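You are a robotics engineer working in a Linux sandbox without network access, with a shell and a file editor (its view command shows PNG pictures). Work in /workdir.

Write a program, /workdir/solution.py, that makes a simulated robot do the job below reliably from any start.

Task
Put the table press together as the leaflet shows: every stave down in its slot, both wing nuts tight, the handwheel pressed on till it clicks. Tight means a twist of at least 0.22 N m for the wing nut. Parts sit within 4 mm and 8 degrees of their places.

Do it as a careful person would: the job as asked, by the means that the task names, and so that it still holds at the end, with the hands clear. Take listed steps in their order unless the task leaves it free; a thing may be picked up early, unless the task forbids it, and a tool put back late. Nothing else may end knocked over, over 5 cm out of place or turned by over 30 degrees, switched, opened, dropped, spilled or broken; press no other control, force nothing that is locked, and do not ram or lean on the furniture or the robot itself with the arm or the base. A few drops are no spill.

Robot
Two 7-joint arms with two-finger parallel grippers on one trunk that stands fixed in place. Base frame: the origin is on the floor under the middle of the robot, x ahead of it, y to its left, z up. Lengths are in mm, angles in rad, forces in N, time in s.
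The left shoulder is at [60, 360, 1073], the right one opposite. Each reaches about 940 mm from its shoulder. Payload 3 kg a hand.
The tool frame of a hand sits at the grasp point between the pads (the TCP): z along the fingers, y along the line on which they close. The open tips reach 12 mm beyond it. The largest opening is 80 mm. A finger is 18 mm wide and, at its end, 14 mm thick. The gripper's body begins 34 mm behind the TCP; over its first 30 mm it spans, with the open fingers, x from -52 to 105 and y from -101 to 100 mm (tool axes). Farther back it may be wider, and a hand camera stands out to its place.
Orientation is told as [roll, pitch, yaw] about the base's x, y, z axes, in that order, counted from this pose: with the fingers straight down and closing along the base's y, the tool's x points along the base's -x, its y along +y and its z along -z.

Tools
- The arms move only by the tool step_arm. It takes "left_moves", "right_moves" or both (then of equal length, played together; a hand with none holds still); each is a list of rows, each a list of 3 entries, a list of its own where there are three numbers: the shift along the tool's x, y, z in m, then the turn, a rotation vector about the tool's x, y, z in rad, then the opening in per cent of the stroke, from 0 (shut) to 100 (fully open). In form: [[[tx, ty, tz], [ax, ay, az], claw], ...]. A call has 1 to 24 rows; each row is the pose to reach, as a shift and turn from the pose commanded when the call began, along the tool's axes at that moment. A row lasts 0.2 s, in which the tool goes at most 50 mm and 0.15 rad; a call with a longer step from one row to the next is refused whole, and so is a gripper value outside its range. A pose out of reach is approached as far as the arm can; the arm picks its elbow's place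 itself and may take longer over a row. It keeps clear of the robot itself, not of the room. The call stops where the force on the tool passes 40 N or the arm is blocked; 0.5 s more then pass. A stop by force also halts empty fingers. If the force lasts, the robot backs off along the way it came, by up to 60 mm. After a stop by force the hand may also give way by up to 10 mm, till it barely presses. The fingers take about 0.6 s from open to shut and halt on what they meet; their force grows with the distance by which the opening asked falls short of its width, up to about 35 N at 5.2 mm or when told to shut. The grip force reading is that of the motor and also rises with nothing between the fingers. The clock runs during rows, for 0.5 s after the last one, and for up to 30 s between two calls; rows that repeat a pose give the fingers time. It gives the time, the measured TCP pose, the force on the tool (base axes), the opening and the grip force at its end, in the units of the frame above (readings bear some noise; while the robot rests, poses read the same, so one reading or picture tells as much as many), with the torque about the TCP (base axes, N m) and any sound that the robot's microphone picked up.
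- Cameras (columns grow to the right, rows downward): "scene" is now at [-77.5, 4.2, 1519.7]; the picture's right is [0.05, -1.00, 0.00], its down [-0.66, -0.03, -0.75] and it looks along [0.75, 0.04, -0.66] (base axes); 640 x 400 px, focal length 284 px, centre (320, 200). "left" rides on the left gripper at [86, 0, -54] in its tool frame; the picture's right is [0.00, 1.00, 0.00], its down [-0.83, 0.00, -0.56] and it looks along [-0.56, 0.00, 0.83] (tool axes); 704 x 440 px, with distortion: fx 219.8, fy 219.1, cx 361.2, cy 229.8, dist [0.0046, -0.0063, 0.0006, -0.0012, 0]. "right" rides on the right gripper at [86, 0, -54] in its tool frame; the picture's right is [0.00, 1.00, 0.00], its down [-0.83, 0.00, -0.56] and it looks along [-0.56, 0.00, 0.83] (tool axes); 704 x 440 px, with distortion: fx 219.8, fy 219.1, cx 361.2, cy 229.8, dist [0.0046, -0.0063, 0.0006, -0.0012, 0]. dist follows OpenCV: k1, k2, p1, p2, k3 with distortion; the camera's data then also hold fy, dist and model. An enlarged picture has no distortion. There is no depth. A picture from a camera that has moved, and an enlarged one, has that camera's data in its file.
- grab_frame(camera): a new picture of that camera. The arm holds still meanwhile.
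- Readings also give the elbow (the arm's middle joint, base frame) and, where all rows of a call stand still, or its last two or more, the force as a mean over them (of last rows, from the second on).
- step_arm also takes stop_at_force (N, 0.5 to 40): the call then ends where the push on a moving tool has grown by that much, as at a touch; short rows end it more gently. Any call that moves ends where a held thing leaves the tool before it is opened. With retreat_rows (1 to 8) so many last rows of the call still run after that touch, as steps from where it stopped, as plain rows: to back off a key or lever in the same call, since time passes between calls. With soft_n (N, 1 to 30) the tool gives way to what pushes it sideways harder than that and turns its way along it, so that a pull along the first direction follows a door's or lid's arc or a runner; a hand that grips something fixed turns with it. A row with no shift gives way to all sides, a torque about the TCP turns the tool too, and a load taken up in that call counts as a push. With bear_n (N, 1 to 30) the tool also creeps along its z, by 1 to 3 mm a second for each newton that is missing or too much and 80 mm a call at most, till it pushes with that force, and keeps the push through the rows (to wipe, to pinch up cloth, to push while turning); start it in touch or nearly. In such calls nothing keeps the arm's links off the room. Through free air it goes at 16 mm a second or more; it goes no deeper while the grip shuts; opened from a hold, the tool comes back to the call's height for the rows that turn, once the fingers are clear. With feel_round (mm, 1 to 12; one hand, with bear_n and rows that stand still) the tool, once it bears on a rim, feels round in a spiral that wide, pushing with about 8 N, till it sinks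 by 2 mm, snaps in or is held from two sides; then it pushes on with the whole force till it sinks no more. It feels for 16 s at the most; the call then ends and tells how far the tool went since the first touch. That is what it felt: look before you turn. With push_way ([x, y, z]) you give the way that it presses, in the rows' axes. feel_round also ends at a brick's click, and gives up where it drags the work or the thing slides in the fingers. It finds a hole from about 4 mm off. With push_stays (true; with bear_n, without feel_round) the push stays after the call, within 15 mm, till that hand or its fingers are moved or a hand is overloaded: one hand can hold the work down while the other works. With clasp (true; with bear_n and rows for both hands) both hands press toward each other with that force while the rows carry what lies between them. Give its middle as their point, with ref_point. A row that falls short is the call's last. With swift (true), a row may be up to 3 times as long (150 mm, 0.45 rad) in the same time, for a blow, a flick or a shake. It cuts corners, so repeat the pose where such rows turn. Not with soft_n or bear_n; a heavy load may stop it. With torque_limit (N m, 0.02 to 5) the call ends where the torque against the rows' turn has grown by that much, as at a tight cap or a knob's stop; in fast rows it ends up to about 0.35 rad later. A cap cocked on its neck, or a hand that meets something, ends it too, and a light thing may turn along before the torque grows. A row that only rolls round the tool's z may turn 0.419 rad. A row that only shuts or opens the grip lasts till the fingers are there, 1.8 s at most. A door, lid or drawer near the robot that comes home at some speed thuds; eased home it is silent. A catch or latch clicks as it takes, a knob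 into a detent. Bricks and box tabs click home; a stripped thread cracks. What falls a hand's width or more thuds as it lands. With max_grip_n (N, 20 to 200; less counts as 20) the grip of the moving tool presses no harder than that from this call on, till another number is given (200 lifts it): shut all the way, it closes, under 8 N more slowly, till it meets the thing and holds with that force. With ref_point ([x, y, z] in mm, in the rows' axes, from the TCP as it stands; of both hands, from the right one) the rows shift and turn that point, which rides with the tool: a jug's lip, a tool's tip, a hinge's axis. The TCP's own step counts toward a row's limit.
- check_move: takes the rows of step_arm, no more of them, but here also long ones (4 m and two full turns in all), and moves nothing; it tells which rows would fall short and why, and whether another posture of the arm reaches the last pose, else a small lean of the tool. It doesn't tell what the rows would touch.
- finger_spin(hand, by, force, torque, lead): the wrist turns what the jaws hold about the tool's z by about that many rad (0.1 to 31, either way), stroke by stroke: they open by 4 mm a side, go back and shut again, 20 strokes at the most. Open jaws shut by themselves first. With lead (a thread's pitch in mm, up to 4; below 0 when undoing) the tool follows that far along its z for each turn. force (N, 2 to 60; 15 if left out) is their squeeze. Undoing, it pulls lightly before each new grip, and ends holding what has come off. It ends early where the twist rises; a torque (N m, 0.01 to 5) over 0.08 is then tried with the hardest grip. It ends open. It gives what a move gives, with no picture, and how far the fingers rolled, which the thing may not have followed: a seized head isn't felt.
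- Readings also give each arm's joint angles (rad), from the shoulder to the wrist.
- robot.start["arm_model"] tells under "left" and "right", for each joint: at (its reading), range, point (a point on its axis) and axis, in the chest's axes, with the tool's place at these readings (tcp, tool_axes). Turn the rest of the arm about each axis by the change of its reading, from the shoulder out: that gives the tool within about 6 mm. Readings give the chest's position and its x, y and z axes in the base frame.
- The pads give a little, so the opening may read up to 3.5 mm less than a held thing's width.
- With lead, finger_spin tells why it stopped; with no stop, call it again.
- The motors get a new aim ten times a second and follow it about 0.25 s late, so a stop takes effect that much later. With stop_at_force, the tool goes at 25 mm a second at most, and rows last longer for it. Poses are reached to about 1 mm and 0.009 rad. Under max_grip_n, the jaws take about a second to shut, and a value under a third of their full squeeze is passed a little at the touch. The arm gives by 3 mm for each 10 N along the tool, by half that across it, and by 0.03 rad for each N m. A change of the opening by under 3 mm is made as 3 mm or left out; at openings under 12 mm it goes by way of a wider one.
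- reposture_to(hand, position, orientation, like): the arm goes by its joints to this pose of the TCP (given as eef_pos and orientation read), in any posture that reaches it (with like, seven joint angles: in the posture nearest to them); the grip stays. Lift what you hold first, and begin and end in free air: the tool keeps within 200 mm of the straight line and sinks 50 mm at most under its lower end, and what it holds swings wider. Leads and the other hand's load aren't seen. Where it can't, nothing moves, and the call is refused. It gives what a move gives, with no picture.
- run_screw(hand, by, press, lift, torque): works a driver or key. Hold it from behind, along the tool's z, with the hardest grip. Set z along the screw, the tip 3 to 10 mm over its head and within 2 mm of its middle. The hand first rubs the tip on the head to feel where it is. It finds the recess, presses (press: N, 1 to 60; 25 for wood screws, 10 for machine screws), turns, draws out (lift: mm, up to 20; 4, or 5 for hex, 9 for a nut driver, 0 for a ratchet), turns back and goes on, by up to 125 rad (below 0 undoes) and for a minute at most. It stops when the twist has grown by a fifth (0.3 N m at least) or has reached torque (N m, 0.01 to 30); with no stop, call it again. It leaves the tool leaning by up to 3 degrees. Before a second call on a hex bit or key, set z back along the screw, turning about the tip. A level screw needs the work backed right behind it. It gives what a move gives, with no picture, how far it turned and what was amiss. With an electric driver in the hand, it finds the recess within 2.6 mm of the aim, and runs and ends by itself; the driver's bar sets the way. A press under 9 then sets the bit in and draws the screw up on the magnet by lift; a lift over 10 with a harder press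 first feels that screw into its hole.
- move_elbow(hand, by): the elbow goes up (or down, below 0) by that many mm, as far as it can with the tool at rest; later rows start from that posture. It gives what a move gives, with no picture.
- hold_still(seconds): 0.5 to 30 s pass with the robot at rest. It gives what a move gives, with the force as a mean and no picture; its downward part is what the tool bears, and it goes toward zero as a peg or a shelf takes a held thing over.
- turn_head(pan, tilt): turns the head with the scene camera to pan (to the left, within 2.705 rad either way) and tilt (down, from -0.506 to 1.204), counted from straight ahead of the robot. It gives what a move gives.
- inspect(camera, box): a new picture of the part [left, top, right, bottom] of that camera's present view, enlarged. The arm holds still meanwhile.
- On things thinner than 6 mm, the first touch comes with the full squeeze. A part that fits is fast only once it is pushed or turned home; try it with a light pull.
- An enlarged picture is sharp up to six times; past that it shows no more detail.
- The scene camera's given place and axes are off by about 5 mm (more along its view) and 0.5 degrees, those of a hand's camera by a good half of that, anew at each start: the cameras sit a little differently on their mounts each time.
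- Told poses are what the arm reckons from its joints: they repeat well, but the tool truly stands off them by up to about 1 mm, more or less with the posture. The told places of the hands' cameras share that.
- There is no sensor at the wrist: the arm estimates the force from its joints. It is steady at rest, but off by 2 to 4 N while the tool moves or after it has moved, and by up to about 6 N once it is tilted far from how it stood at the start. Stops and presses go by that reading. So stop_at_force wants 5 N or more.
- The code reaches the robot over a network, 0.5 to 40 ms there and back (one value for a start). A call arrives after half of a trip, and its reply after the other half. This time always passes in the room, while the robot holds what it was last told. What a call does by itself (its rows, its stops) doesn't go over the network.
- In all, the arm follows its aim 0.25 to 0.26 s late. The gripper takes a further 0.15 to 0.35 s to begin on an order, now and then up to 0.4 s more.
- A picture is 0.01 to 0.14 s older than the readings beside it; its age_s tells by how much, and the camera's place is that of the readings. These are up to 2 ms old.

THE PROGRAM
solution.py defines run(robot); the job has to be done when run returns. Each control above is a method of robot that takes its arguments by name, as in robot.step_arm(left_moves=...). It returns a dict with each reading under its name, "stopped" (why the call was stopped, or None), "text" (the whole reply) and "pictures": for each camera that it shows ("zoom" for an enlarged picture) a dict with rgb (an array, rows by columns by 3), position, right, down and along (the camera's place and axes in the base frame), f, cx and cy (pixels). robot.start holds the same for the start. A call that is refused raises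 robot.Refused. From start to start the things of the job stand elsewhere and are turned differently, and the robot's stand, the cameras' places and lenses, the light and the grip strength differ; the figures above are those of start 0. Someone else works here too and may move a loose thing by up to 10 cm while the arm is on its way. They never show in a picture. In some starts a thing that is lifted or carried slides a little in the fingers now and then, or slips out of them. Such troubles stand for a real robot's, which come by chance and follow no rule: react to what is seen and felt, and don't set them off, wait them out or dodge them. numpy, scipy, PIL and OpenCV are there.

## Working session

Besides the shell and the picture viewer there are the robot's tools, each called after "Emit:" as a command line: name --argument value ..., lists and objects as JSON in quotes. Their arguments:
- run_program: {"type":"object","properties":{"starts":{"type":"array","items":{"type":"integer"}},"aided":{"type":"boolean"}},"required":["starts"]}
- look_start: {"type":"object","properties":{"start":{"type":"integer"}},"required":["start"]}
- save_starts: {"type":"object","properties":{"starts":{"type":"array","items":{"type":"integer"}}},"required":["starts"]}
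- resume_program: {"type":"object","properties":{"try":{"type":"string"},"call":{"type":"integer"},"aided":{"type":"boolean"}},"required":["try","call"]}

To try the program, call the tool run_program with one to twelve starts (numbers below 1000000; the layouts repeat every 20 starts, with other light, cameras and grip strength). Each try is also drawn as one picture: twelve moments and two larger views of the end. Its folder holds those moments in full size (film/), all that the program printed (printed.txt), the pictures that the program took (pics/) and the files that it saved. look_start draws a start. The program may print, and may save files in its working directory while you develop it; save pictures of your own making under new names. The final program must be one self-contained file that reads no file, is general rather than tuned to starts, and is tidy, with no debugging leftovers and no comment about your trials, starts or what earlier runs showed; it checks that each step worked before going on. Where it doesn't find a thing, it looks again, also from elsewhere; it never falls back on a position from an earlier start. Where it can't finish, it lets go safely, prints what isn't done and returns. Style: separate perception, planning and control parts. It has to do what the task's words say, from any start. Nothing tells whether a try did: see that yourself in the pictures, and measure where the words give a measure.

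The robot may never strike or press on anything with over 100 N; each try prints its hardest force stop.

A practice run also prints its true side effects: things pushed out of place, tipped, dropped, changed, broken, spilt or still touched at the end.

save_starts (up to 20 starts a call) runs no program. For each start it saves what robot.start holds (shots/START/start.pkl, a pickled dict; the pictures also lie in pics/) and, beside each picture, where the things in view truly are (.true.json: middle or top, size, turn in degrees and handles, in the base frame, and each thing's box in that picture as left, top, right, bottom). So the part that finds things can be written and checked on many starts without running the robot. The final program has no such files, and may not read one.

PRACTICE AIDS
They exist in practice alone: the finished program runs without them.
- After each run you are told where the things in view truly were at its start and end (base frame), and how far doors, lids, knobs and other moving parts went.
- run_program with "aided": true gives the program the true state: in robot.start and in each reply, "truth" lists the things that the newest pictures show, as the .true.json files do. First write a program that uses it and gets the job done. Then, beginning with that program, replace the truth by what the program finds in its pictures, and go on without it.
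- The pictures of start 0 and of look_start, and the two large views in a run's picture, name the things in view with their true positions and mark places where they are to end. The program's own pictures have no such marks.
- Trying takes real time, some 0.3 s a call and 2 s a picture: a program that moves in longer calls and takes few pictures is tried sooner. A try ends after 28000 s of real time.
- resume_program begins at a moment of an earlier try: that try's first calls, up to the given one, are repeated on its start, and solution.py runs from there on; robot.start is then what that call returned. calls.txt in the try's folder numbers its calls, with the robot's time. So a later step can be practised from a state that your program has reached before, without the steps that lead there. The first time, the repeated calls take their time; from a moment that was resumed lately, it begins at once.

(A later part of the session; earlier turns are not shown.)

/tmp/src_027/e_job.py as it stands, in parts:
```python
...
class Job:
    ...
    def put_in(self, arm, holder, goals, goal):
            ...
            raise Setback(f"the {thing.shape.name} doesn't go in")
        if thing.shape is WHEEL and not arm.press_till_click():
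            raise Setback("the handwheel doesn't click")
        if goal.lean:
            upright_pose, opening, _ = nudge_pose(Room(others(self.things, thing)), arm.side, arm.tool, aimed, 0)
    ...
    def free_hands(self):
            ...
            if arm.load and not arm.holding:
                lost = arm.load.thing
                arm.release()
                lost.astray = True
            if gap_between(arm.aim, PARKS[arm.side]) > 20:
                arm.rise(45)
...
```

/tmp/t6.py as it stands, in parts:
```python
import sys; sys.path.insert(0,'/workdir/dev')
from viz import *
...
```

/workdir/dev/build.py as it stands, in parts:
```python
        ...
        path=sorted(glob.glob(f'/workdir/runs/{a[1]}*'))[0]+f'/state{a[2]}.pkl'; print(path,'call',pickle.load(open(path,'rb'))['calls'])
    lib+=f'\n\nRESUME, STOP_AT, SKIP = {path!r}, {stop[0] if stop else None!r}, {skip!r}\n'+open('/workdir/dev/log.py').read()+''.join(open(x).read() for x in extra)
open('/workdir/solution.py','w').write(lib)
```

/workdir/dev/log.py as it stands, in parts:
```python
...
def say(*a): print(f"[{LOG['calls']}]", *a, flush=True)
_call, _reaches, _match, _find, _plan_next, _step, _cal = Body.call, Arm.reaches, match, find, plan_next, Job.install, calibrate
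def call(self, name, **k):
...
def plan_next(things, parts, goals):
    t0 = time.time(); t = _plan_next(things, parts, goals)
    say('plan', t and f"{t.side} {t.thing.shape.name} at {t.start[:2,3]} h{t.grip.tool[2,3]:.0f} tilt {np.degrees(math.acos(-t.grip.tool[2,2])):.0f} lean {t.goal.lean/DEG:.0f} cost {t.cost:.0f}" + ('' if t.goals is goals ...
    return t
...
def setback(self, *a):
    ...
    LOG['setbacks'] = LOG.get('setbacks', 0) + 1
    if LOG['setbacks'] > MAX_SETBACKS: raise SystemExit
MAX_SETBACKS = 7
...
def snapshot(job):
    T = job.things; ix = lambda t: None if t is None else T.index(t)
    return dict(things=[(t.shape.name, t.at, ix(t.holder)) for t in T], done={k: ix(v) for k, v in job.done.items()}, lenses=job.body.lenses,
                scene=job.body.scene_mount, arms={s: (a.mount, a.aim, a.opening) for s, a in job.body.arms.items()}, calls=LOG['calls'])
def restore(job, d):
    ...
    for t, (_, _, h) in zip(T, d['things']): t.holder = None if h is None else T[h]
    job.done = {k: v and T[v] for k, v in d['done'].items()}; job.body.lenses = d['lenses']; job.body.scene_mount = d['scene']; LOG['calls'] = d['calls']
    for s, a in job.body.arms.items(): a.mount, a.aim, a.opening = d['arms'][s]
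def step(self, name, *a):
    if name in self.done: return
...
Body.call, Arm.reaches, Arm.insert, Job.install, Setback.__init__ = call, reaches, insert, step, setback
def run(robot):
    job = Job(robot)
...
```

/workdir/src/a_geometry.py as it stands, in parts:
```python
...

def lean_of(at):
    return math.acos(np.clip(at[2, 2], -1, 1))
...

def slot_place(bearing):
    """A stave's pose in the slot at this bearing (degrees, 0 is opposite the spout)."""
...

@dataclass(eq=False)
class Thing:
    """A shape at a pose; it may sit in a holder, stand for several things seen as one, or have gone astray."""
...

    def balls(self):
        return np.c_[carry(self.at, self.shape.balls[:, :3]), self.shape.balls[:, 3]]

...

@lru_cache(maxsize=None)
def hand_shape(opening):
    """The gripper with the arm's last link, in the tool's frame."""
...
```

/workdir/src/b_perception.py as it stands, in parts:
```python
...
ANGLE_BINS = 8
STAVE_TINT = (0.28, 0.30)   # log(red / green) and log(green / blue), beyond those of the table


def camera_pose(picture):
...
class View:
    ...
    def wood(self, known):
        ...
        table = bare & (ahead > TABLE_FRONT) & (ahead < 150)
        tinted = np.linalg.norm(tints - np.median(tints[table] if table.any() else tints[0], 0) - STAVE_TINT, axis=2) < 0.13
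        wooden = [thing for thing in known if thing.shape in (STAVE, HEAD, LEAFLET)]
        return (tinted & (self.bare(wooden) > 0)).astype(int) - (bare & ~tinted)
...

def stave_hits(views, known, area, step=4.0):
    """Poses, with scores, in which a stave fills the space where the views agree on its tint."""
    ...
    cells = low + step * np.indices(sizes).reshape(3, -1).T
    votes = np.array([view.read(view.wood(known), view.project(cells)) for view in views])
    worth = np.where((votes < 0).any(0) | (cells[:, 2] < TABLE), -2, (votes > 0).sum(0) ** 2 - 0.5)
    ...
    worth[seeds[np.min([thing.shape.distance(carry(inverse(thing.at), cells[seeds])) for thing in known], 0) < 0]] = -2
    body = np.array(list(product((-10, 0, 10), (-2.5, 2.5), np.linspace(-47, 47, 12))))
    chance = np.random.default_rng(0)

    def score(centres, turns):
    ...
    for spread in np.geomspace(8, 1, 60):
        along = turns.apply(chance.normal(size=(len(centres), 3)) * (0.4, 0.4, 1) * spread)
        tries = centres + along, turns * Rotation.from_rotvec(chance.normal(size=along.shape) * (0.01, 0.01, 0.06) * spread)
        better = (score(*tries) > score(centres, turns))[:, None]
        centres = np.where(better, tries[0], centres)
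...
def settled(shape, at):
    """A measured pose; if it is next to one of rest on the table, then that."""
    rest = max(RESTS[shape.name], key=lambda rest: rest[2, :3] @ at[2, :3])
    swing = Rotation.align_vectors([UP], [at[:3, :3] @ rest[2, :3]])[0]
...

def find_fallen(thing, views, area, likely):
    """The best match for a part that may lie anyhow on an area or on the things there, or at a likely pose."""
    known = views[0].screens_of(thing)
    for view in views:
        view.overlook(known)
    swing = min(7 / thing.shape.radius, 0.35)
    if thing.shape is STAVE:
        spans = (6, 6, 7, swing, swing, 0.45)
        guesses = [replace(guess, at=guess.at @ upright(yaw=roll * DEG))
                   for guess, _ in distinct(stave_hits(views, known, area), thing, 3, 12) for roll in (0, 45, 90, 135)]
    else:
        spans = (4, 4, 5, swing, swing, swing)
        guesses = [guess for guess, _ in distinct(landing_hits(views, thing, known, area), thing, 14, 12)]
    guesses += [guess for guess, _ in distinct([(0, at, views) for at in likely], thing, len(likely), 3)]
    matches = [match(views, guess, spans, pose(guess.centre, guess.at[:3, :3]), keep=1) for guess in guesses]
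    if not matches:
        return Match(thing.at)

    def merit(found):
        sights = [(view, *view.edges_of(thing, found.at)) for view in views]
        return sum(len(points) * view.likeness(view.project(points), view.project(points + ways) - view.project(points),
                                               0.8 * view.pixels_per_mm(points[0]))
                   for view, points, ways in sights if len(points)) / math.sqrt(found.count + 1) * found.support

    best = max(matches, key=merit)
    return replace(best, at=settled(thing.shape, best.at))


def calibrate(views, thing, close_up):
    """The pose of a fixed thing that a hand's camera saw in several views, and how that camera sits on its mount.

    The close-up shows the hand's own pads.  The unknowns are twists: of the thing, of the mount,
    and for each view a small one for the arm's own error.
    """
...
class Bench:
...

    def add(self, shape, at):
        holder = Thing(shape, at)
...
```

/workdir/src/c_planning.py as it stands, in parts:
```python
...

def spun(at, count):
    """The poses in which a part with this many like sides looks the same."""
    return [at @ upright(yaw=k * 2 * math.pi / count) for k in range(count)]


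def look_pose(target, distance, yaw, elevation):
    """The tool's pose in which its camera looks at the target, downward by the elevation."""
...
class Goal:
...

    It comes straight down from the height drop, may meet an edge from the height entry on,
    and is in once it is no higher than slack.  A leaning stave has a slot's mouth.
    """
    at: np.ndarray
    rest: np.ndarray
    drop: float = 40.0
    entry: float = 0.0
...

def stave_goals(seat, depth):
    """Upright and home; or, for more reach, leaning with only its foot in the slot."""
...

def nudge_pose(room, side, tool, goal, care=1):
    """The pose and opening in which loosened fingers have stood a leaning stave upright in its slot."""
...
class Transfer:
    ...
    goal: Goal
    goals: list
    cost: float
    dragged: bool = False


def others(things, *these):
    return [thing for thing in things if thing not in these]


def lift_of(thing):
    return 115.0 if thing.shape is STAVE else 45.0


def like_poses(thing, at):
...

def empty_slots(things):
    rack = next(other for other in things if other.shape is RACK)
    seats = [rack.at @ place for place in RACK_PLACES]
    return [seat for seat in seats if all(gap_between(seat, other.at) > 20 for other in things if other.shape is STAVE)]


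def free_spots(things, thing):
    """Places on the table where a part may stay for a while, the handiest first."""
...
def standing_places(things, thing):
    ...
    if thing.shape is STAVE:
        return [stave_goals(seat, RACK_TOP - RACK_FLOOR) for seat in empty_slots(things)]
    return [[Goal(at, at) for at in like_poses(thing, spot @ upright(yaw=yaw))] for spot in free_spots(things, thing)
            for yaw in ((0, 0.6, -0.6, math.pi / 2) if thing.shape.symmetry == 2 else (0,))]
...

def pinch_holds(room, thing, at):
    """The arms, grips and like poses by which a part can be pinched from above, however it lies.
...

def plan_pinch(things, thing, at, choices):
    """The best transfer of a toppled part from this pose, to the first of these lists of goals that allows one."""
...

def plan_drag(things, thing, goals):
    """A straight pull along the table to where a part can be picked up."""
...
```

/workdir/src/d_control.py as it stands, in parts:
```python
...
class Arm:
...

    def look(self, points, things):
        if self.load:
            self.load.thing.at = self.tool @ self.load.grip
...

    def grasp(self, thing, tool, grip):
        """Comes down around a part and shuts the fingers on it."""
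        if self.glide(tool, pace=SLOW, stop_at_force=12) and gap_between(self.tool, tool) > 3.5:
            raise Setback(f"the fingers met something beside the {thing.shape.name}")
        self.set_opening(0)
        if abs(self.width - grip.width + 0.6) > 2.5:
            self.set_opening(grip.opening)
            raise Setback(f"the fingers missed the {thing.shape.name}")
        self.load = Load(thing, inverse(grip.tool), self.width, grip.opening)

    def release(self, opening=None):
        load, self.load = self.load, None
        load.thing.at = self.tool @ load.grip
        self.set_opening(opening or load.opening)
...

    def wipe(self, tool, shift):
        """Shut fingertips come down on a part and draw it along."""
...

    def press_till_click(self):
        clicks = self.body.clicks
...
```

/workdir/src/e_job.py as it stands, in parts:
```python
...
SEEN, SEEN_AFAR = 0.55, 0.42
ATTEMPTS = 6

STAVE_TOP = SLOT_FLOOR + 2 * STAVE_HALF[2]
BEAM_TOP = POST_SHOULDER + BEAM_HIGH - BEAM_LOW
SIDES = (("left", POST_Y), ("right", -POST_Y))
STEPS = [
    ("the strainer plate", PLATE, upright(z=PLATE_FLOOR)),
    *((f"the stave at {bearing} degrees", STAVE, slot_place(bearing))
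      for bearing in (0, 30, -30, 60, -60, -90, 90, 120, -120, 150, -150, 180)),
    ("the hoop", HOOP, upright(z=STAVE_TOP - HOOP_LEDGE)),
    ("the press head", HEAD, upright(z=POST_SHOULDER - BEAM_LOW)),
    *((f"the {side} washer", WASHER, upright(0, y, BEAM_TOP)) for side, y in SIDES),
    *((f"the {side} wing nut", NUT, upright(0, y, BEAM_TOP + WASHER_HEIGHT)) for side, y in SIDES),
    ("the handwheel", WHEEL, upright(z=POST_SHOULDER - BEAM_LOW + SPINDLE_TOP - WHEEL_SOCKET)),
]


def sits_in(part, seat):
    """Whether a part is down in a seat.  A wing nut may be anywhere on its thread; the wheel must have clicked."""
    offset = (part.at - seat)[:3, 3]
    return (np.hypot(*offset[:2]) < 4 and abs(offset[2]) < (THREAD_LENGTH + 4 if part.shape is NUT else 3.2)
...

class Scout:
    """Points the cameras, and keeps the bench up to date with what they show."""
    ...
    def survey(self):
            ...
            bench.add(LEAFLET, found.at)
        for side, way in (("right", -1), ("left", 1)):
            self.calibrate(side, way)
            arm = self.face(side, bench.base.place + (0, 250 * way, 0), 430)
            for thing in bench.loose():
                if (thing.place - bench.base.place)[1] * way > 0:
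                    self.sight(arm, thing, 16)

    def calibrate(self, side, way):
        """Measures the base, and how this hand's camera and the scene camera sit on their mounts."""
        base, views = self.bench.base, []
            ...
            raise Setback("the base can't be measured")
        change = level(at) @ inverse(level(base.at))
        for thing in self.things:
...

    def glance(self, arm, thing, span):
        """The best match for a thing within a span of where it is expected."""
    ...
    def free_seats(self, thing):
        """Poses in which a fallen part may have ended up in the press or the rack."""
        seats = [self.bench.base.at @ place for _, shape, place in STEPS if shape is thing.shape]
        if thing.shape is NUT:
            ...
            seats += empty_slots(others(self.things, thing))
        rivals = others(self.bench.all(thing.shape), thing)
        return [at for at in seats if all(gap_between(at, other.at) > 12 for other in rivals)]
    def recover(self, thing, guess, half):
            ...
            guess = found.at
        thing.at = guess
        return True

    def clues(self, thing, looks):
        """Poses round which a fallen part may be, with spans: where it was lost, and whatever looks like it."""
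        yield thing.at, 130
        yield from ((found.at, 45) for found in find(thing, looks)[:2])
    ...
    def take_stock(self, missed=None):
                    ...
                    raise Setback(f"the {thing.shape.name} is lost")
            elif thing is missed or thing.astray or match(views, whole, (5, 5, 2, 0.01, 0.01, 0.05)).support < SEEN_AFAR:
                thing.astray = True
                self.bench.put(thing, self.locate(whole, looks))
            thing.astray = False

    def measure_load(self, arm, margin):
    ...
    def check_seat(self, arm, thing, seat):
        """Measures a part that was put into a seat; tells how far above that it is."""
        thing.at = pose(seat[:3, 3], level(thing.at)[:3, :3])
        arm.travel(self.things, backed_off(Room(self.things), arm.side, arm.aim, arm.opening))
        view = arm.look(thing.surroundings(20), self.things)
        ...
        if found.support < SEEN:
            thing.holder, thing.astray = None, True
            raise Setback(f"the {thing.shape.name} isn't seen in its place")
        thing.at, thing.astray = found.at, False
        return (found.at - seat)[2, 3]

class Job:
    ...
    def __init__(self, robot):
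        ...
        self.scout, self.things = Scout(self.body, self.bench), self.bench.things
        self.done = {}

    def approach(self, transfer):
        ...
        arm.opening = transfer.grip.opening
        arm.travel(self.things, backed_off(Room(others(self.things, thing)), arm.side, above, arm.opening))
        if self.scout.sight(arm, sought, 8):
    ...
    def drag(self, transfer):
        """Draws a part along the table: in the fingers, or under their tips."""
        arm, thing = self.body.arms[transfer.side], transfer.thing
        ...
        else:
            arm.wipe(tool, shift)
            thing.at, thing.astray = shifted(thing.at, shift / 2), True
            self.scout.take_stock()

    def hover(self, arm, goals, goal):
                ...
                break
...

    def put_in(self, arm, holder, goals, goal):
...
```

```bash
cd /workdir && cp -r src /tmp/src_before_031 && cat > /tmp/e1.py <<'EOF'
import sys; sys.path.insert(0,'/workdir/dev')
from ed import *
sub('b','''STAVE_TINT = (0.28, 0.30)   # log(red / green) and log(green / blue), beyond those of the table
''','''STAVE_TINT = (0.28, 0.30)   # log(red / green) and log(green / blue), beyond those of the table
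STAVE_BODY = np.array(list(product((-10, 0, 10), (-2.5, 2.5), np.linspace(3, 97, 12))))
''')
sub('b','''        tinted = np.linalg.norm(tints - np.median(tints[table] if table.any() else tints[0], 0) - STAVE_TINT, axis=2) < 0.13
''','''        usual = np.median(tints[table] if table.any() else tints[0], 0)
        tinted = np.linalg.norm(tints - usual - STAVE_TINT, axis=2) < 0.13
''')
sub('b','def stave_hits(views, known, area, step=4.0):','def stave_hits(views, woods, known, area, step=4.0):')
sub('b','[view.read(view.wood(known), view.project(cells)) for view in views]','[view.read(wood, view.project(cells)) for view, wood in zip(views, woods)]')
sub('b','''    body = np.array(list(product((-10, 0, 10), (-2.5, 2.5), np.linspace(-47, 47, 12))))
    chance = np.random.default_rng(0)
''','''    body, chance = STAVE_BODY - STAVE.centre, np.random.default_rng(0)
''')
sub('b','''        along = turns.apply(chance.normal(size=(len(centres), 3)) * (0.4, 0.4, 1) * spread)
        tries = centres + along, turns * Rotation.from_rotvec(chance.normal(size=along.shape) * (0.01, 0.01, 0.06) * spread)
''','''        twists = chance.normal(size=(len(centres), 6)) * (0.4, 0.4, 1, 0.01, 0.01, 0.06) * spread
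        tries = centres + turns.apply(twists[:, :3]), turns * Rotation.from_rotvec(twists[:, 3:])
''')
block('b','def find_fallen(','def calibrate(','''def find_fallen(thing, views, area, likely):
    """The best match for a part that may lie anyhow on an area or on the things there, or at a likely pose."""
    known = views[0].screens_of(thing)
    for view in views:
        view.overlook(known)
    swing, woods = min(7 / thing.shape.radius, 0.35), []
    if thing.shape is STAVE:
        spans, woods = (6, 6, 7, swing, swing, 0.45), [view.wood(known) for view in views]
        guesses = [replace(guess, at=guess.at @ upright(yaw=roll * DEG)) for roll in (0, 45, 90, 135)
                   for guess, _ in distinct(stave_hits(views, woods, known, area), thing, 3, 12)]
    else:
        spans = (4, 4, 5, swing, swing, swing)
        guesses = [guess for guess, _ in distinct(landing_hits(views, thing, known, area), thing, 14, 12)]
    guesses += [guess for guess, _ in distinct([(0, at, views) for at in likely], thing, len(likely), 3)]
    matches = [match(views, guess, spans, pose(guess.centre, guess.at[:3, :3]), keep=1) for guess in guesses]
    for found in matches if woods else ():
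        tints = [view.read(wood, view.project(carry(found.at, STAVE_BODY))) for view, wood in zip(views, woods)]
        found.support += 0.4 * (np.mean(tints) - 0.35)

    def merit(found):
        total = 0.0
        for view in views:
            points, ways = view.edges_of(thing, found.at)
            if len(points):
                pixels, reach = view.project(points), 0.8 * view.pixels_per_mm(points[0])
                total += len(points) * view.likeness(pixels, view.project(points + ways) - pixels, reach)
        return total / math.sqrt(found.count + 1) * max(found.support, 0)

    best = max(matches, key=merit, default=Match(thing.at))
    return replace(best, at=settled(thing.shape, best.at))


''')
sub('b','''        guesses = [replace(guess, at=guess.at @ upright(yaw=roll * DEG)) for roll in (0, 45, 90, 135)
                   for guess, _ in distinct(stave_hits(views, woods, known, area), thing, 3, 12)]
''','''        best = distinct(stave_hits(views, woods, known, area), thing, 3, 12)
        guesses = [replace(guess, at=at) for guess, _ in best for at in spun(guess.at, 8)[:4]]
''')
# spun and others belong to the geometry
sub('c','''def spun(at, count):
    """The poses in which a part with this many like sides looks the same."""
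    return [at @ upright(yaw=k * 2 * math.pi / count) for k in range(count)]


''','')
sub('a','''def lean_of(at):''','''def spun(at, count):
    """The poses in which a part with this many like sides looks the same."""
    return [at @ upright(yaw=k * 2 * math.pi / count) for k in range(count)]


def lean_of(at):''')
EOF
python3 /tmp/e1.py && python3 dev/build.py - && cat > /tmp/t11.py <<'EOF'
import sys; sys.path.insert(0,'/tmp')
from t6 import *
# list of drop cases with a true pose found, for the planner's tests
out=[]
for f in ['030_start2/fallen2346','030_start16/fallen298','030_start2/fallen448','030_start3/fallen140','030_start3/fallen622','030_start17/fallen523','030_start6/fallen322','030_start17/fallen97','030_start16/fallen1256','030_start6/fallen754','030_start16/fallen1148','030_start16/fallen235','030_start2/fallen3034','030_start2/fallen3418','030_start8/fallen212','030_start8/fallen459','030_start8/fallen612','029_start19/fallen179']:
    d,thing,V=loadcase(f'/workdir/runs/{f}.pkl'); t0=time.time()
    m=find_fallen(thing,V,d['area'],d['likely'])
    print(f,d['name'],show(m.at),f'{m.support:.2f} {time.time()-t0:.0f}s',flush=True)
    out.append((f,d['name'],m.at,[(n,a) for n,a in d['screens'] if n in SHAPES]))
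pickle.dump(out,open('/workdir/dev/plancases.pkl','wb'))
EOF
python3 /tmp/t11.py
```

```text
030_start2/fallen2346 stave [787.8   94.28 799.09] r[91.01 -2.81 33.87] 0.74 9s
030_start16/fallen298 stave [816.72 -84.55 798.41] r[ 89.09  -0.95 -12.54] 0.75 13s
030_start2/fallen448 stave [751.4  248.38 743.72] r[-90.58  -2.76 171.99] 0.98 11s
030_start3/fallen140 stave [661.37 105.68 744.69] r[-90.74  -2.35 -91.31] 0.97 10s
030_start3/fallen622 stave [582.89  18.1  752.95] r[-116.88  -88.67  -66.93] 0.99 11s
030_start17/fallen523 stave [594.27 200.18 743.06] r[ -89.94    0.08 -105.2 ] 1.09 14s
030_start6/fallen322 stave [700.79  -3.54 781.03] r[114.04  -8.34   0.73] 0.64 15s
030_start17/fallen97 stave [607.   314.91 860.27] r[163.41  -1.03   8.12] 0.60 13s
030_start16/fallen1256 stave [689.78  66.76 865.01] r[ 179.83   -0.03 -152.3 ] 0.84 17s
030_start6/fallen754 wing nut [ 614.03 -218.22  748.61] r[  90.    -17.   -117.42] 0.70 14s
030_start16/fallen1148 stave [677.25  43.83 775.14] r[107.45  12.48 -32.19] 0.82 12sTraceback (most recent call last):
  File "/tmp/t11.py", line 6, in <module>
    d,thing,V=loadcase(f'/workdir/runs/{f}.pkl'); t0=time.time()
              ~~~~~~~~^^^^^^^^^^^^^^^^^^^^^^^^^^
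  File "/tmp/t6.py", line 4, in loadcase
    d=pickle.load(open(f,'rb')); scr=[Thing(SHAPES[n],a) for n,a in d['screens'] if n in SHAPES]
                  ~~~~^^^^^^^^
FileNotFoundError: [Errno 2] No such file or directory: '/workdir/runs/030_start16/fallen235.pkl'
```

```bash
cd /workdir && cat > /tmp/e2.py <<'EOF'
import sys; sys.path.insert(0,'/workdir/dev')
from ed import *
# ---------------------------------------------------------------- geometry
sub('a','''@dataclass(eq=False)
class Thing:''','''STAVE_TOP = SLOT_FLOOR + 2 * STAVE_HALF[2]
BEAM_TOP = POST_SHOULDER + BEAM_HIGH - BEAM_LOW
SIDES = (("left", POST_Y), ("right", -POST_Y))
# The leaflet's steps: a name, a kind of part, and its seat in the base's frame.
STEPS = [
    ("the strainer plate", PLATE, upright(z=PLATE_FLOOR)),
    *((f"the stave at {bearing} degrees", STAVE, slot_place(bearing))
      for bearing in (0, 30, -30, 60, -60, -90, 90, 120, -120, 150, -150, 180)),
    ("the hoop", HOOP, upright(z=STAVE_TOP - HOOP_LEDGE)),
    ("the press head", HEAD, upright(z=POST_SHOULDER - BEAM_LOW)),
    *((f"the {side} washer", WASHER, upright(0, y, BEAM_TOP)) for side, y in SIDES),
    *((f"the {side} wing nut", NUT, upright(0, y, BEAM_TOP + WASHER_HEIGHT)) for side, y in SIDES),
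    ("the handwheel", WHEEL, upright(z=POST_SHOULDER - BEAM_LOW + SPINDLE_TOP - WHEEL_SOCKET)),
]


@dataclass(eq=False)
class Thing:''')
sub('a','''    def balls(self):
        return np.c_[''','''    def sits_in(self, seat):
        """Whether it is down in a seat; a wing nut may be anywhere on its thread."""
        offset, play = (self.at - seat)[:3, 3], THREAD_LENGTH + 4 if self.shape is NUT else 3.2
        return np.hypot(*offset[:2]) < 4 and abs(offset[2]) < play and not self.toppled

    def balls(self):
        return np.c_[''')
sub('a','''def slot_place(bearing):''','''STAVE_FLIPPED = pose(2 * STAVE.centre, turn("x", math.pi))


def slot_place(bearing):''')
sub('a','''}


STAVE_FLIPPED''','''}
STAVE_FLIPPED''')
sub('a','''@lru_cache(maxsize=None)
def hand_shape(''','''def others(things, *these):
    return [thing for thing in things if thing not in these]


@lru_cache(maxsize=None)
def hand_shape(''')
sub('c','''def others(things, *these):
    return [thing for thing in things if thing not in these]


''','')
# ---------------------------------------------------------------- perception
sub('b','''    rest = max(RESTS[shape.name], key''','''    at = at @ STAVE_FLIPPED if shape is STAVE and at[2, 2] < 0 else at
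    rest = max(RESTS[shape.name], key''')
sub('b','''    def add(self, shape, at):''','''    def seats(self, shape):
        """The holders that take parts of a shape, each with a pose for one."""
        seats = [(self.base, self.base.at @ place) for _, kind, place in STEPS if kind is shape]
        return seats + [(self.one(RACK), self.one(RACK).at @ place) for place in RACK_PLACES if shape is STAVE]

    def seated(self, shape, place):
        """The part that sits at a place of the base, if there is one."""
        return next((part for part in self.held_by(self.base)
                     if part.shape is shape and part.sits_in(self.base.at @ place)), None)

    def lodge(self, part, at):
        """Notes where a part was seen, and what holds it there.  The handwheel is held only once it has clicked."""
        part.at, part.holder, part.astray = at, None, False
        for holder, seat in self.seats(part.shape):
            if part.sits_in(seat) and part.shape is not WHEEL:
                part.at, part.holder = seat if holder.shape is RACK else at, holder

    def add(self, shape, at):''')
# ---------------------------------------------------------------- planning
sub('c','''    It comes straight down from the height drop, may meet an edge from the height entry on,
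    and is in once it is no higher than slack.  A leaning stave has a slot's mouth.
    """
    at: np.ndarray
    rest: np.ndarray
''','''    It comes straight down from the height drop, may meet an edge of the holder from the height entry on,
    and is in once it is no higher than slack.  A leaning stave has a slot's mouth.
    """
    at: np.ndarray
    rest: np.ndarray
    holder: Thing = None
''')
block('c','def stave_goals(','def nudge_pose(','''def stave_goals(holder, seat):
    """Upright and home; or, for more reach, leaning with only its foot in the slot."""
    depth = RACK_TOP - RACK_FLOOR if holder.shape is RACK else RING_TOP - SLOT_FLOOR
    mouth = raised(seat, depth)
    goals = [Goal(at, seat, holder, 120, depth, 4) for at in spun(seat, 2)]
    for lean in np.outer((-1, 1), np.arange(9, 28, 3) * DEG).ravel():
        aslant = mouth @ pose((0, 0, -3), turn("x", -lean))
        goals += [Goal(at, seat, holder, 100, 5, 2.3, 4 + abs(lean) / DEG / 3, mouth, lean) for at in spun(aslant, 2)]
    return goals


def goals_for(shape, base, place):
    """The ways to put a part into its place in the press."""
    seat = base.at @ place
    if shape is STAVE:
        return stave_goals(base, seat)
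    above, drop, entry, slack = {
        PLATE: (0, 60, RING_TOP - PLATE_FLOOR, 3.5), HOOP: (0, 60, HOOP_LEDGE, 3.5),
        HEAD: (0, 60, STUD_TOP - POST_SHOULDER, 3), WASHER: (5, 40, 10, 5),
        NUT: (THREAD_LENGTH, 30, 6, 4.2), WHEEL: (0, 45, WHEEL_SOCKET, WHEEL_SOCKET - 4)}[shape]
    return [Goal(raised(at, above), at, base, drop, entry, slack) for at in spun(seat, 2 if shape is HEAD else ROUND)]


''')
sub('c','''    goals: list
    cost: float
    dragged: bool = False
''','''    goals: list
    cost: float
    dragged: bool = False

    def hindered_by(self, other):
        room, shape = Room([other]), self.thing.shape
        way = column(self.goal.at, self.goal.drop)
        way += [shifted(self.start, share * (self.goal.at - self.start)[:3, 3])
                for share in np.arange(1, 8) / 8 if self.dragged]
        tools = [at @ self.grip.tool for at in way + column(self.start, lift_of(self.thing))]
        return (min(room.clearance(self.side, tool, self.grip.opening) for tool in tools) < 2
                or min(room.gap_to(shape, at) for at in way) < 3 or not room.lets_rise(shape, self.start))
''')
sub('c','''def empty_slots(things):
    rack = next(other for other in things if other.shape is RACK)
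    seats = [rack.at @ place for place in RACK_PLACES]
    return [seat for seat in seats if all(gap_between(seat, other.at) > 20 for other in things if other.shape is STAVE)]


''','')
sub('c','''        return [stave_goals(seat, RACK_TOP - RACK_FLOOR) for seat in empty_slots(things)]
''','''        rack, room = next(other for other in things if other.shape is RACK), Room(
            [thing] + [other for other in things if other.shape is STAVE])
        seats = (rack.at @ place for place in RACK_PLACES)
        return [stave_goals(rack, seat) for seat in seats if room.gap_to(STAVE, seat) > 2]
''')
sub('c','''        rack, room = next(other for other in things if other.shape is RACK), Room(
            [thing] + [other for other in things if other.shape is STAVE])
        seats = (rack.at @ place for place in RACK_PLACES)
        return [stave_goals(rack, seat) for seat in seats if room.gap_to(STAVE, seat) > 2]
''','''        rack = next(other for other in things if other.shape is RACK)
        room = Room([other for other in things if other.shape is STAVE])
        seats = [rack.at @ place for place in RACK_PLACES]
        return [stave_goals(rack, seat) for seat in seats if room.gap_to(STAVE, seat) > 2]
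''')
block('c','def pinch_holds(','def plan_pinch(','''def pinch_frames(thing, at):
    """The like poses of a part that lies anyhow, each with the frame of a pinch from above, its width and a cost."""
    starts = like_poses(thing, at) + (like_poses(thing, at @ STAVE_FLIPPED) if thing.shape is STAVE else [])
    for start, (pinch, width, cost) in product(starts, PINCHES[thing.shape]):
        line = start[:3, :3] @ pinch[:3, 1]
        slope, along = abs(line[2]), unit(np.cross(line, UP))
        for across in [line] * int(slope < 0.55) + [np.cross(UP, along)] * int(0.1 < slope < 0.35):
            frame = pose((start @ pinch)[:3, 3], np.c_[along, across, np.cross(along, across)])
            yield start, frame, width, cost + 12 * slope


def pinch_holds(room, thing, at):
    """The arms, grips and like poses by which a part can be pinched from above, however it lies.

    The costs bear a little chance, so that a second attempt isn't the same as the first.
    """
    alone, holds = Room([Thing(thing.shape, at)]), []
    for (start, frame, width, cost), side, tilt in product(pinch_frames(thing, at), SHOULDERS, tilts(45)):
        for depth, margin in product((8, 4, 2), (14, 7)):
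            tools = column(frame @ tool_pose((0, 0, over_tip(-depth, tilt)), 0, tilt), 45)
            taking = room.cost(side, tools, width + margin)
            if taking < math.inf and min(alone.gap_to(hand_shape(round(width + margin)), p) for p in tools) > 1:
                taking += 4 + cost + abs(tilt) / DEG / 8 - depth / 2 + 4 * np.random.random()
                holds.append((side, Grip(inverse(start) @ tools[0], width + margin, width, taking), start))
                break
    return holds


def push_holds(room, thing, heading):
    """The arms and poses, as grips of no width, in which shut fingertips stand on the table behind a part."""
    points, way = thing.balls()[:, :3], turn("z", heading)[:, 0]
    low, alone, holds = points[points[:, 2] < TABLE + 14], Room([thing]), []
    for side, quarters, tilt in product(SHOULDERS, range(4), tilts(40, 10) if len(low) else ()):
        spot = low.mean(0) + way * (((low - low.mean(0)) @ way).min() - (18 if quarters % 2 else 13))
        tip = (*spot[:2], TABLE + 1.5 + 9 * abs(math.sin(tilt)))
        tool = tool_pose(tip, heading + quarters * math.pi / 2, tilt) @ upright(z=-12)
        if alone.gap_to(hand_shape(0), tool) > 2 and room.cost(side, column(tool, 45), 0) < math.inf:
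            cost = abs(tilt) / DEG / 4 + 4 * np.random.random()
            holds.append((side, Grip(inverse(thing.at) @ tool, 0, 0, cost), thing.at))
    return holds


''')
block('c','def plan_drag(','LEANS = ','''def drag_ways(room, thing):
    """Headings in which a part can be pulled along the table, or pushed if it is small, each with the holds."""
    grips = GRIPS[thing.shape] + DRAGGING_GRIPS.get(thing.shape, [])
    holds = pinch_holds(room, thing, thing.at) if thing.toppled else [
        (side, grip, start) for side, grip, start in product(SHOULDERS, grips, like_poses(thing, thing.at))
        if room.cost(side, column(start @ grip.tool, 45), grip.opening) < math.inf]
    ways = [(heading * DEG, holds) for heading in (180, 210, 150, 240, 120, 270, 90, 280, 80)]
    if thing.shape in SMALL and (thing.toppled or thing.shape is not STAVE):
        axis = math.atan2(thing.at[1, 2], thing.at[0, 2])
        headings = axis + np.arange(0, 360, 90 if thing.shape is STAVE else 30) * DEG
        ways += [(heading, push_holds(room, thing, heading)) for heading in sorted(headings, key=math.cos)]
    return [way for way in ways if way[1]]


def plan_drag(things, thing, goals):
    """A straight way along the table to where a part can be picked up."""
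    def of_use(at):
        if thing.toppled:
            return room.gap_to(thing.shape, at) > 12 and plan_pinch(things, thing, at, [righting_goals(things, thing)])
        return plan_transfer(things, [(thing, at)], goals, EASY)

    room = Room(others(things, thing))
    least = min(4.0, room.gap_to(thing.shape, thing.at) - 1)
    for length, (heading, holds) in product((40, 80, 120, 160), drag_ways(room, thing)):
        shifts = np.outer(np.linspace(0, length, length // 20 + 1), turn("z", heading)[:, 0])
        end = shifted(thing.at, shifts[-1])
        if (Thing(thing.shape, end).balls()[:, 0].min() < room.front + 15
                or min(room.gap_to(thing.shape, shifted(thing.at, s)) for s in shifts) < least):
            continue

        def cost_of(hold):
            side, grip, start = hold
            poses = [shifted(start @ grip.tool, s) for s in shifts]
            return grip.cost + room.cost(side, poses + column(poses[-1], 45), grip.opening)

        hold, cost = cheapest(holds, cost_of, lambda hold: hold[1].cost + 1.5)
        if hold and of_use(end):
            side, grip, start = hold
            return Transfer(side, thing, start, grip, Goal(shifted(start, shifts[-1]), end), [], cost, dragged=True)
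    return None


def plan_move(things, parts, goals):
    """The next transfer of one of these like parts on its way to one of the goals."""
    if parts[0].toppled:
        return plan_rescue(things, parts[0], goals) or plan_drag(things, parts[0], goals)
    best = plan_transfer(things, [(part, part.at) for part in parts], goals)
    for part in parts[:2] if not best or best.cost >= EASY else ():
        first = plan_relay(things, part, goals, min(EASY, best.cost - 8) if best else math.inf)
        if first:
            return first
    if best or parts[0].holder:
        return best
    return plan_drag(things, parts[0], goals) or plan_pinch(things, parts[0], parts[0].at, [
        righting_goals(things, parts[0])])


def plan_clearing(things, thing, goals):
    """A transfer that takes away a neighbour which keeps a part from being moved."""
    near = sorted((other for other in others(things, thing)
                   if other.shape in GRIPS and (not other.holder or other.shape is thing.shape is STAVE)),
                  key=lambda other: cdist(other.balls()[:, :2], thing.balls()[:, :2]).min())
    for count in [count for count in (1, 2, 4, 8, 16) if count < 2 * len(near)]:
        wanted = plan_move(others(things, *near[:count]), [thing], goals)
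        for other in near[:count] if wanted else ():
            if not wanted.hindered_by(other):
                continue
            places = [goals] * (other.shape is STAVE and other.holder is not things[0])
            places += standing_places(things + [Thing(thing.shape, wanted.goal.rest)], other)
            for place in places:
                first = not wanted.hindered_by(Thing(other.shape, place[0].rest)) and plan_transfer(
                    things, [(other, other.at)], place)
                if first:
                    return first
    return None


def plan_next(things, parts, goals):
    """The next transfer toward one of the goals: of one of these like parts, or of what is in their way."""
    return plan_move(things, parts, goals) or plan_clearing(things, parts[0], goals)


''')
# ---------------------------------------------------------------- control
block('d','    def grasp(self, thing, tool, grip):','        self.set_opening(0)','''    def grasp(self, thing, tool, grip):
        """Comes down around a part and shuts the fingers on it; if they land on it, they try a little to the side."""
        for aside in (0, 4.5, -4.5):
            aimed = tool @ upright(y=aside)
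            if aside:
                self.move(raised(self.aim, 6), raised(aimed, (self.aim - aimed)[2, 3] + 6), pace=SLOW)
            if not self.glide(aimed, pace=SLOW, stop_at_force=12) or gap_between(self.tool, aimed) < 3.5:
                break
        else:
            raise Setback(f"the fingers met something beside the {thing.shape.name}")
        if aside:
            self.move(tool, pace=SLOW, stop_at_force=12)
''')
block('d','    def wipe(self, tool, shift):','    def press_till_click','''    def push(self, tool, shift):
        """Shut fingertips come down behind a part and push it along the table."""
        self.glide(tool, pace=SLOW, stop_at_force=10)
        if gap_between(self.tool, tool) < 3.5:
            self.glide(shifted(self.aim, shift), pace=SLOW, stop_at_force=12)
            self.glide(shifted(self.aim, -5 * unit(shift)), pace=SLOW)
        self.rise(45)

''')
sub('d','''    def look(self, points, things):
        picture = self.zoom("scene"''','''    def align_scene_camera(self, seen, true):
        """Corrects the way the scene camera looks, given points as it saw them and as they truly are."""
        told = camera_pose(self.lenses["scene"])
        rays = [unit(carry(inverse(told), np.array(points))) for points in (true, seen)]
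        self.scene_mount = pose(rotation=Rotation.align_vectors(*rays)[0].as_matrix()) @ self.scene_mount

    def look(self, points, things):
        picture = self.zoom("scene"''')
# ---------------------------------------------------------------- job
block('e','STAVE_TOP = ','class Scout:','''
''')
sub('e','''ATTEMPTS = 6


''','''ATTEMPTS, MOVES = 5, 90


''')
sub('e','''        for side, way in (("right", -1), ("left", 1)):
            self.calibrate(side, way)
''','''        marks = [bench.base, *bench.loose()]
        from_afar = [thing.centre for thing in marks]
        for side, way in (("right", -1), ("left", 1)):
            self.calibrate(side, way)
''')
sub('e','''                    self.sight(arm, thing, 16)
''','''                    self.sight(arm, thing, 16)
        self.body.align_scene_camera(from_afar, [thing.centre for thing in marks])
''')
sub('e','''"""Measures the base, and how this hand's camera and the scene camera sit on their mounts."""''','''"""Measures the base, and how this hand's camera sits on its mount."""''')
block('e','        change = level(at) @ inverse(level(base.at))','    def glance(','''        for thing in others(self.things, base):
            thing.at = shifted(thing.at, (at - base.at)[:3, 3] * (1, 1, 0))
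        base.at = at

''')
block('e','''        seats = [self.bench.base.at @ place for _, shape, place in STEPS if shape is thing.shape]''','''        rivals = ''','''        seats = [seat for _, seat in self.bench.seats(thing.shape)]
        if thing.shape is NUT:
            seats = [raised(at, THREAD_LENGTH / 2) for seat in seats for at in spun(seat, 12)[:6]]
''')
sub('e','''        thing.at = guess
        return True
''','''        self.bench.lodge(thing, guess)
        return True
''')
sub('e','yield thing.at, 130','yield thing.at, 170 if thing.shape is STAVE else 130')
sub('e','''            elif thing is missed or thing.astray or match(views, whole, (5, 5, 2, 0.01, 0.01, 0.05)).support < SEEN_AFAR:
                thing.astray = True
                self.bench.put(thing, self.locate(whole, looks))
            thing.astray = False
''','''            elif (thing is missed or thing.astray
                  or match(views, whole, (5, 5, 2, 0.01, 0.01, 0.05)).support < SEEN_AFAR):
                thing.astray = True
                self.bench.put(thing, self.locate(whole, looks))
                thing.astray = False
''')
sub('e','''            thing.holder, thing.astray = None, True
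            raise Setback(f"the {thing.shape.name} isn't seen in its place")
        thing.at, thing.astray = found.at, False
''','''            raise Setback(f"the {thing.shape.name} isn't seen in its place")
        self.bench.lodge(thing, found.at)
''')
sub('e','''        thing.at = pose(seat[:3, 3], level(thing.at)[:3, :3])
        arm.travel(''','''        thing.at, thing.holder, thing.astray = pose(seat[:3, 3], level(thing.at)[:3, :3]), None, True
        arm.travel(''')
sub('e','''        self.done = {}
''','''        self.tight = []
''')
block('e','''        arm.travel(self.things, backed_off(Room(others(self.things, thing)), arm.side, above, arm.opening))''','''            after = ''','''        if sought is self.bench.base:
            arm.travel(self.things, above)
            return True
        arm.travel(self.things, backed_off(Room(others(self.things, thing)), arm.side, above, arm.opening))
        if self.scout.sight(arm, sought, 8) or self.scout.sight(arm, sought, 22):
''')
sub('e','"""Draws a part along the table: in the fingers, or under their tips."""','"""Moves a part along the table: in the fingers, or before their tips."""')
sub('e','''            arm.wipe(tool, shift)
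            thing.at, thing.astray = shifted(thing.at, shift / 2), True
''','''            arm.push(tool, shift)
            thing.at, thing.astray = shifted(thing.at, shift), True
''')
sub('e','not self.scout.measure_load(arm, 22)[1] and goal.entry and','not self.scout.measure_load(arm, 22)[1] and goal.holder and')
sub('e','''    def put_in(self, arm, holder, goals, goal):
        """Puts the load, which hovers over a goal, into the base or the rack; lets go, and looks at it."""
        thing = arm.load.thing
''','''    def put_in(self, arm, goals, goal):
        """Puts the load, which hovers over a goal, into the base or the rack; lets go, and looks at it."""
        thing, holder = arm.load.thing, goal.holder
''')
block('e','''        if thing.shape is WHEEL:
            if not arm.press_till_click():''','''        nudge, opening = None''','''        if thing.shape is WHEEL and not arm.press_till_click():
            raise Setback("the handwheel doesn't click")
''')
block('e','''        thing.at, thing.astray = goal.rest, not thing.holder''','''    def run_down(''','''        thing.at, thing.holder, thing.astray = goal.rest, *((holder, False) if thing.shape is WHEEL else (None, True))
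        if goal.lean:
            arm.move(nudge, pace=0.08)
        arm.rise(40)
        if thing.astray:
            self.scout.check_seat(arm, thing, goal.rest)
        if not thing.holder:
            raise Setback(f"the {thing.shape.name} isn't down")

    def put_down(self, arm, goals, goal=None):
        """Carries the load to one of the goals, and leaves it there."""
        thing, goal = arm.load.thing, self.hover(arm, goals, goal)
        if goal.holder:
            self.put_in(arm, goals, goal)
        else:
            arm.sink(goal.drop + 25)
            arm.release()
            thing.at = goal.rest
            arm.rise(40)

    def bring_on(self, shape, place):
        """Makes one transfer on the way to having a part of this shape at a place of the base."""
        base = self.bench.base
        parts = sorted(others(self.bench.all(shape), *self.bench.held_by(base)),
                       key=lambda part: gap_between(part.at, base.at))
        loose = [part for part in parts if not part.holder]
        transfer = plan_next(self.things, loose[:1] or parts, goals_for(shape, base, place))
        if not transfer:
            raise Setback(f"no arm can bring the {shape.name} to its place")
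        if not self.approach(transfer):
            return
        if transfer.dragged:
            self.drag(transfer)
        else:
            self.put_down(self.take(transfer), transfer.goals, transfer.goal)

''')
sub('e','''        thing.at, thing.holder, thing.astray = goal.rest, *((holder, False) if thing.shape is WHEEL else (None, True))
''','''        thing.at, thing.holder = goal.rest, holder if thing.shape is WHEEL else None
        thing.astray = not thing.holder
''')
block('e','''                if tight and height < 3:''','''    def free_hands(''','''                if tight and height < 3:
                    self.tight.append(nut)
                    return
        raise Setback("the wing nut doesn't get tight")

    def open_steps(self):
        """The leaflet's steps that are still to be done."""
        def done(shape, place):
            part = self.bench.all(BASE) and self.bench.seated(shape, place)
            return part and (shape is not NUT or part in self.tight)

        return [step for step in STEPS if not done(*step[1:])]

    def advance(self):
        """Does the next thing for the first step that is open."""
        for _, shape, place in self.open_steps()[:1]:
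            nut = self.bench.seated(shape, place)
            if nut:
                self.tighten(nut, self.bench.base.at @ place)
            else:
                self.bring_on(shape, place)

''')
sub('e','''                arm.load.thing.astray = True
                arm.release()
''','''                lost = arm.load.thing
                arm.release()
                lost.at, lost.astray = raised(lost.at, TABLE - lost.balls()[:, 2].min()), True
''')
sub('e','self.put_aside(arm, righting_goals(self.things, arm.load.thing))','self.put_down(arm, righting_goals(self.things, arm.load.thing))')
block('e','''            for step in STEPS:
                self.persist(''','''        try:
            self.withdraw()''','''            for _ in range(MOVES):
                self.persist(self.advance, self.scout.take_stock)
        except Setback as trouble:
            print(f"Stopped, because {trouble}.")
        if self.open_steps():
            print("Not done:", ", ".join(name for name, *_ in self.open_steps()))
''')
EOF
python3 /tmp/e2.py && python3 dev/build.py - && python3 -c "
import sys; sys.path.insert(0,'/tmp'); import press" && sed -n 1,16p src/e_job.py && cat dev/plan_all.py
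```

```text
# =============================================================================
# The job: the leaflet's steps, each one checked before the next
# =============================================================================

STRIPS = [((560, 1020), (y - 190, y + 190)) for y in (-380, 0, 380)]
SEEN, SEEN_AFAR = 0.55, 0.42
ATTEMPTS, MOVES = 5, 90


class Scout:
    """Points the cameras, and keeps the bench up to date with what they show."""

    def __init__(self, body, bench):
        self.body, self.bench, self.things = body, bench, bench.things
"""python3 dev/plan_all.py RUN_startN|N ...: plans a whole layout offline"""
import sys; sys.path.insert(0,'/workdir/dev')
from layouts import *
def d(t):
    if t is None: return 'NONE'
    return f"{t.side[0]}{np.degrees(math.acos(-t.grip.tool[2,2])):.0f}"+(f"/{t.goal.lean/DEG:.0f}" if t.goal.lean else '')+(f"h{t.grip.tool[2,3]:.0f}" if t.thing.shape is STAVE and t.grip.tool[2,3]>90 else '')+f"({t.cost:.0f})"
only=[a[5:] for a in sys.argv if a.startswith('only=')]
for n in sys.argv[1:]:
    if '=' in n: continue
    t0=time.time()
    if n.isdigit(): b=bench_of(int(n))
    else: b=Bench(); b.things=state(n,0)[1]
    base=b.one(BASE); B=base.at; out=[]
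    for name,shape,seat in STEPS:
        goals=goals_for(shape,B@seat); txt=name.split()[-2 if shape is STAVE else -1]+':'; t=None
        for k in range(5):
            parts=sorted([p for p in b.all(shape) if p.holder is not base],key=lambda p:gap_between(p.at,B))
            if only and shape.name.split()[-1] not in only[0]: break
            t=plan_next(b.things,parts,goals); txt+=d(t)
            if t is None or t.goals is goals: break
            txt+=('~' if t.dragged else '>')+f'{t.thing.shape.name[:5]}{t.goal.at[:2,3].round()}'
            t.thing.at=t.goal.rest
            if shape is not STAVE: t.thing.holder=None
        p=t.thing if t else parts[0]; p.at=B@seat; p.holder=base; out.append(txt)
    print(n,' '.join(out),f'{time.time()-t0:.0f}s',flush=True)
```

```bash
cd /workdir && cat > /tmp/e3.py <<'EOF'
import sys; sys.path.insert(0,'/workdir/dev')
from ed import *
block('e','''        for _, shape, place in self.open_steps()[:1]:''','''    def free_hands(''','''        _, shape, place = self.open_steps()[0]
        nut = self.bench.seated(shape, place)
        if nut:
            self.tighten(nut, self.bench.base.at @ place)
        else:
            self.bring_on(shape, place)

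''')
sub('e','''                self.persist(self.advance, self.scout.take_stock)
''','''                if self.open_steps():
                    self.persist(self.advance, self.scout.take_stock)
''')
f='/workdir/dev/log.py'
sub(f,'_step, _cal = Body.call, Arm.reaches, match, find, plan_next, Job.install, calibrate','_step, _cal = Body.call, Arm.reaches, match, find, plan_next, Job.advance, calibrate')
sub(f,"done={k: ix(v) for k, v in job.done.items()}","tight=[ix(v) for v in job.tight]")
sub(f,"job.done = {k: v and T[v] for k, v in d['done'].items()};","job.tight = [T[v] for v in d.get('tight', [])];")
block(f,'def step(self, name, *a):','def run(robot):','''_open_steps = Job.open_steps
Job.open_steps = lambda self: [s for s in _open_steps(self) if [t[0] for t in STEPS].index(s[0]) not in SKIP]
MAX_REAL = 3000
def step(self):
    name = self.open_steps()[0][0]
    if STOP_AT and STOP_AT in name or time.time() - LOG['t0'] > MAX_REAL: say('TIME/STOP'); raise SystemExit
    k = [s[0] for s in STEPS].index(name)
    if k > LOG.get('k', -1): LOG['k'] = k; pickle.dump(snapshot(self), open(f'state{k}.pkl', 'wb'))
    say(f"=== {k} {name} clock={LOG.get('clock')} real={time.time()-LOG['t0']:.0f}")
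    return _step(self)
Body.call, Arm.reaches, Arm.insert, Job.advance, Setback.__init__ = call, reaches, insert, step, setback
''')
sub(f,"    if LOG['setbacks'] > MAX_SETBACKS: raise SystemExit","    if LOG['setbacks'] > MAX_SETBACKS or time.time() - LOG['t0'] > MAX_REAL: raise SystemExit")
sub(f,"""f' {"DRAG" if t.dragged else "RELAY"} {show(t.goal.at)}')""","""f' {"DRAG" if t.dragged else "RELAY"} w{t.grip.width} {show(t.goal.at)}')""")
f='/workdir/dev/plan_all.py'
sub(f,'goals_for(shape,B@seat)','goals_for(shape,base,seat)')
EOF
python3 /tmp/e3.py && python3 dev/build.py - && sed -i "s#d,thing,V=loadcase(f'/workdir/runs/{f}.pkl')#d,thing,V=loadcase(glob.glob(f'/workdir/runs/0??{f[3:]}.pkl')[0])#" /tmp/t11.py && (OMP_NUM_THREADS=1 python3 /tmp/t11.py > /tmp/o0.txt 2>&1 & OMP_NUM_THREADS=1 timeout 550 python3 dev/plan_all.py 17 8 3 > /tmp/o1.txt 2>&1; wait; tail -8 /tmp/o0.txt; cat /tmp/o1.txt)
```

```text
030_start16/fallen235 stave [652.66 -96.88 744.5 ] r[90.    0.   21.92] 0.92 8s
030_start2/fallen3034 stave [738.34  82.87 783.96] r[   1.99    9.4  -117.54] 0.52 13s
030_start2/fallen3418 stave [714.96  81.94 785.35] r[ -11.15   75.06 -101.5 ] 0.94 11s
030_start8/fallen212 stave [628.37  63.49 744.5 ] r[ 90.     0.   -12.61] 0.88 12s
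030_start8/fallen459 stave [814.6   98.33 744.48] r[-89.2   -3.08  62.16] 0.84 8s
<sys>:0: UserWarning: Gimbal lock detected. Setting third angle to zero since it is not possible to uniquely determine all angles.
030_start8/fallen612 stave [681.77  11.99 752.5 ] r[-144.48   90.      0.  ] 0.80 11s
029_start19/fallen179 stave [718.35   6.33 740.  ] r[  0.     0.   -70.98] 0.85 11s
17 plate:l5(8) 0:l10/9(22) 30:l5/27(31) -30:l0/18(26) 60:l0(15) -60:l0/12(25) -90:l60(33) 90:l60(33) 120:l5(12) -120:l5(13) 150:l0(8) -150:l0(7) 180:l0(6) hoop:l0(12) head:r20(11)>handw[603. -18.]r36(10)~press[899. -88.]r45(15) washer:l40(30) washer:r10(17) nut:r35(24) nut:r5(10) handwheel:l5(7) 88s
8 plate:l50(24) 0:r20/15(36) 30:r0/27(31) -30:r0/27(34) 60:r10/27(33) -60:r15/27(39) -90:r60(33) 90:r60(32) 120:l15(16) -120:r25(18) 150:l0/-9(21) -150:l20(14) 180:l20(13) hoop:l10(14) head:r45(15) washer:r30(30) washer:r10(17) nut:r35(18) nut:r5(10) handwheel:r0(2)~handw[ 650. -113.]r20(10) 113s
3 plate:l10(9) 0:r15/12(26) 30:r0/21(29) -30:l0/27(30) 60:l15/27(33) -60:r5h94(21) -90:l60(32) 90:l60(29) 120:l5(11) -120:l10(13) 150:l0(8) -150:l0(11) 180:l0(6) hoop:l0(10) head:r15(7) washer:r25(26) washer:r5(15) nut:r20(15) nut:r0(9) handwheel:r0(2)~handw[610. -71.]r15(9) 103s
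```

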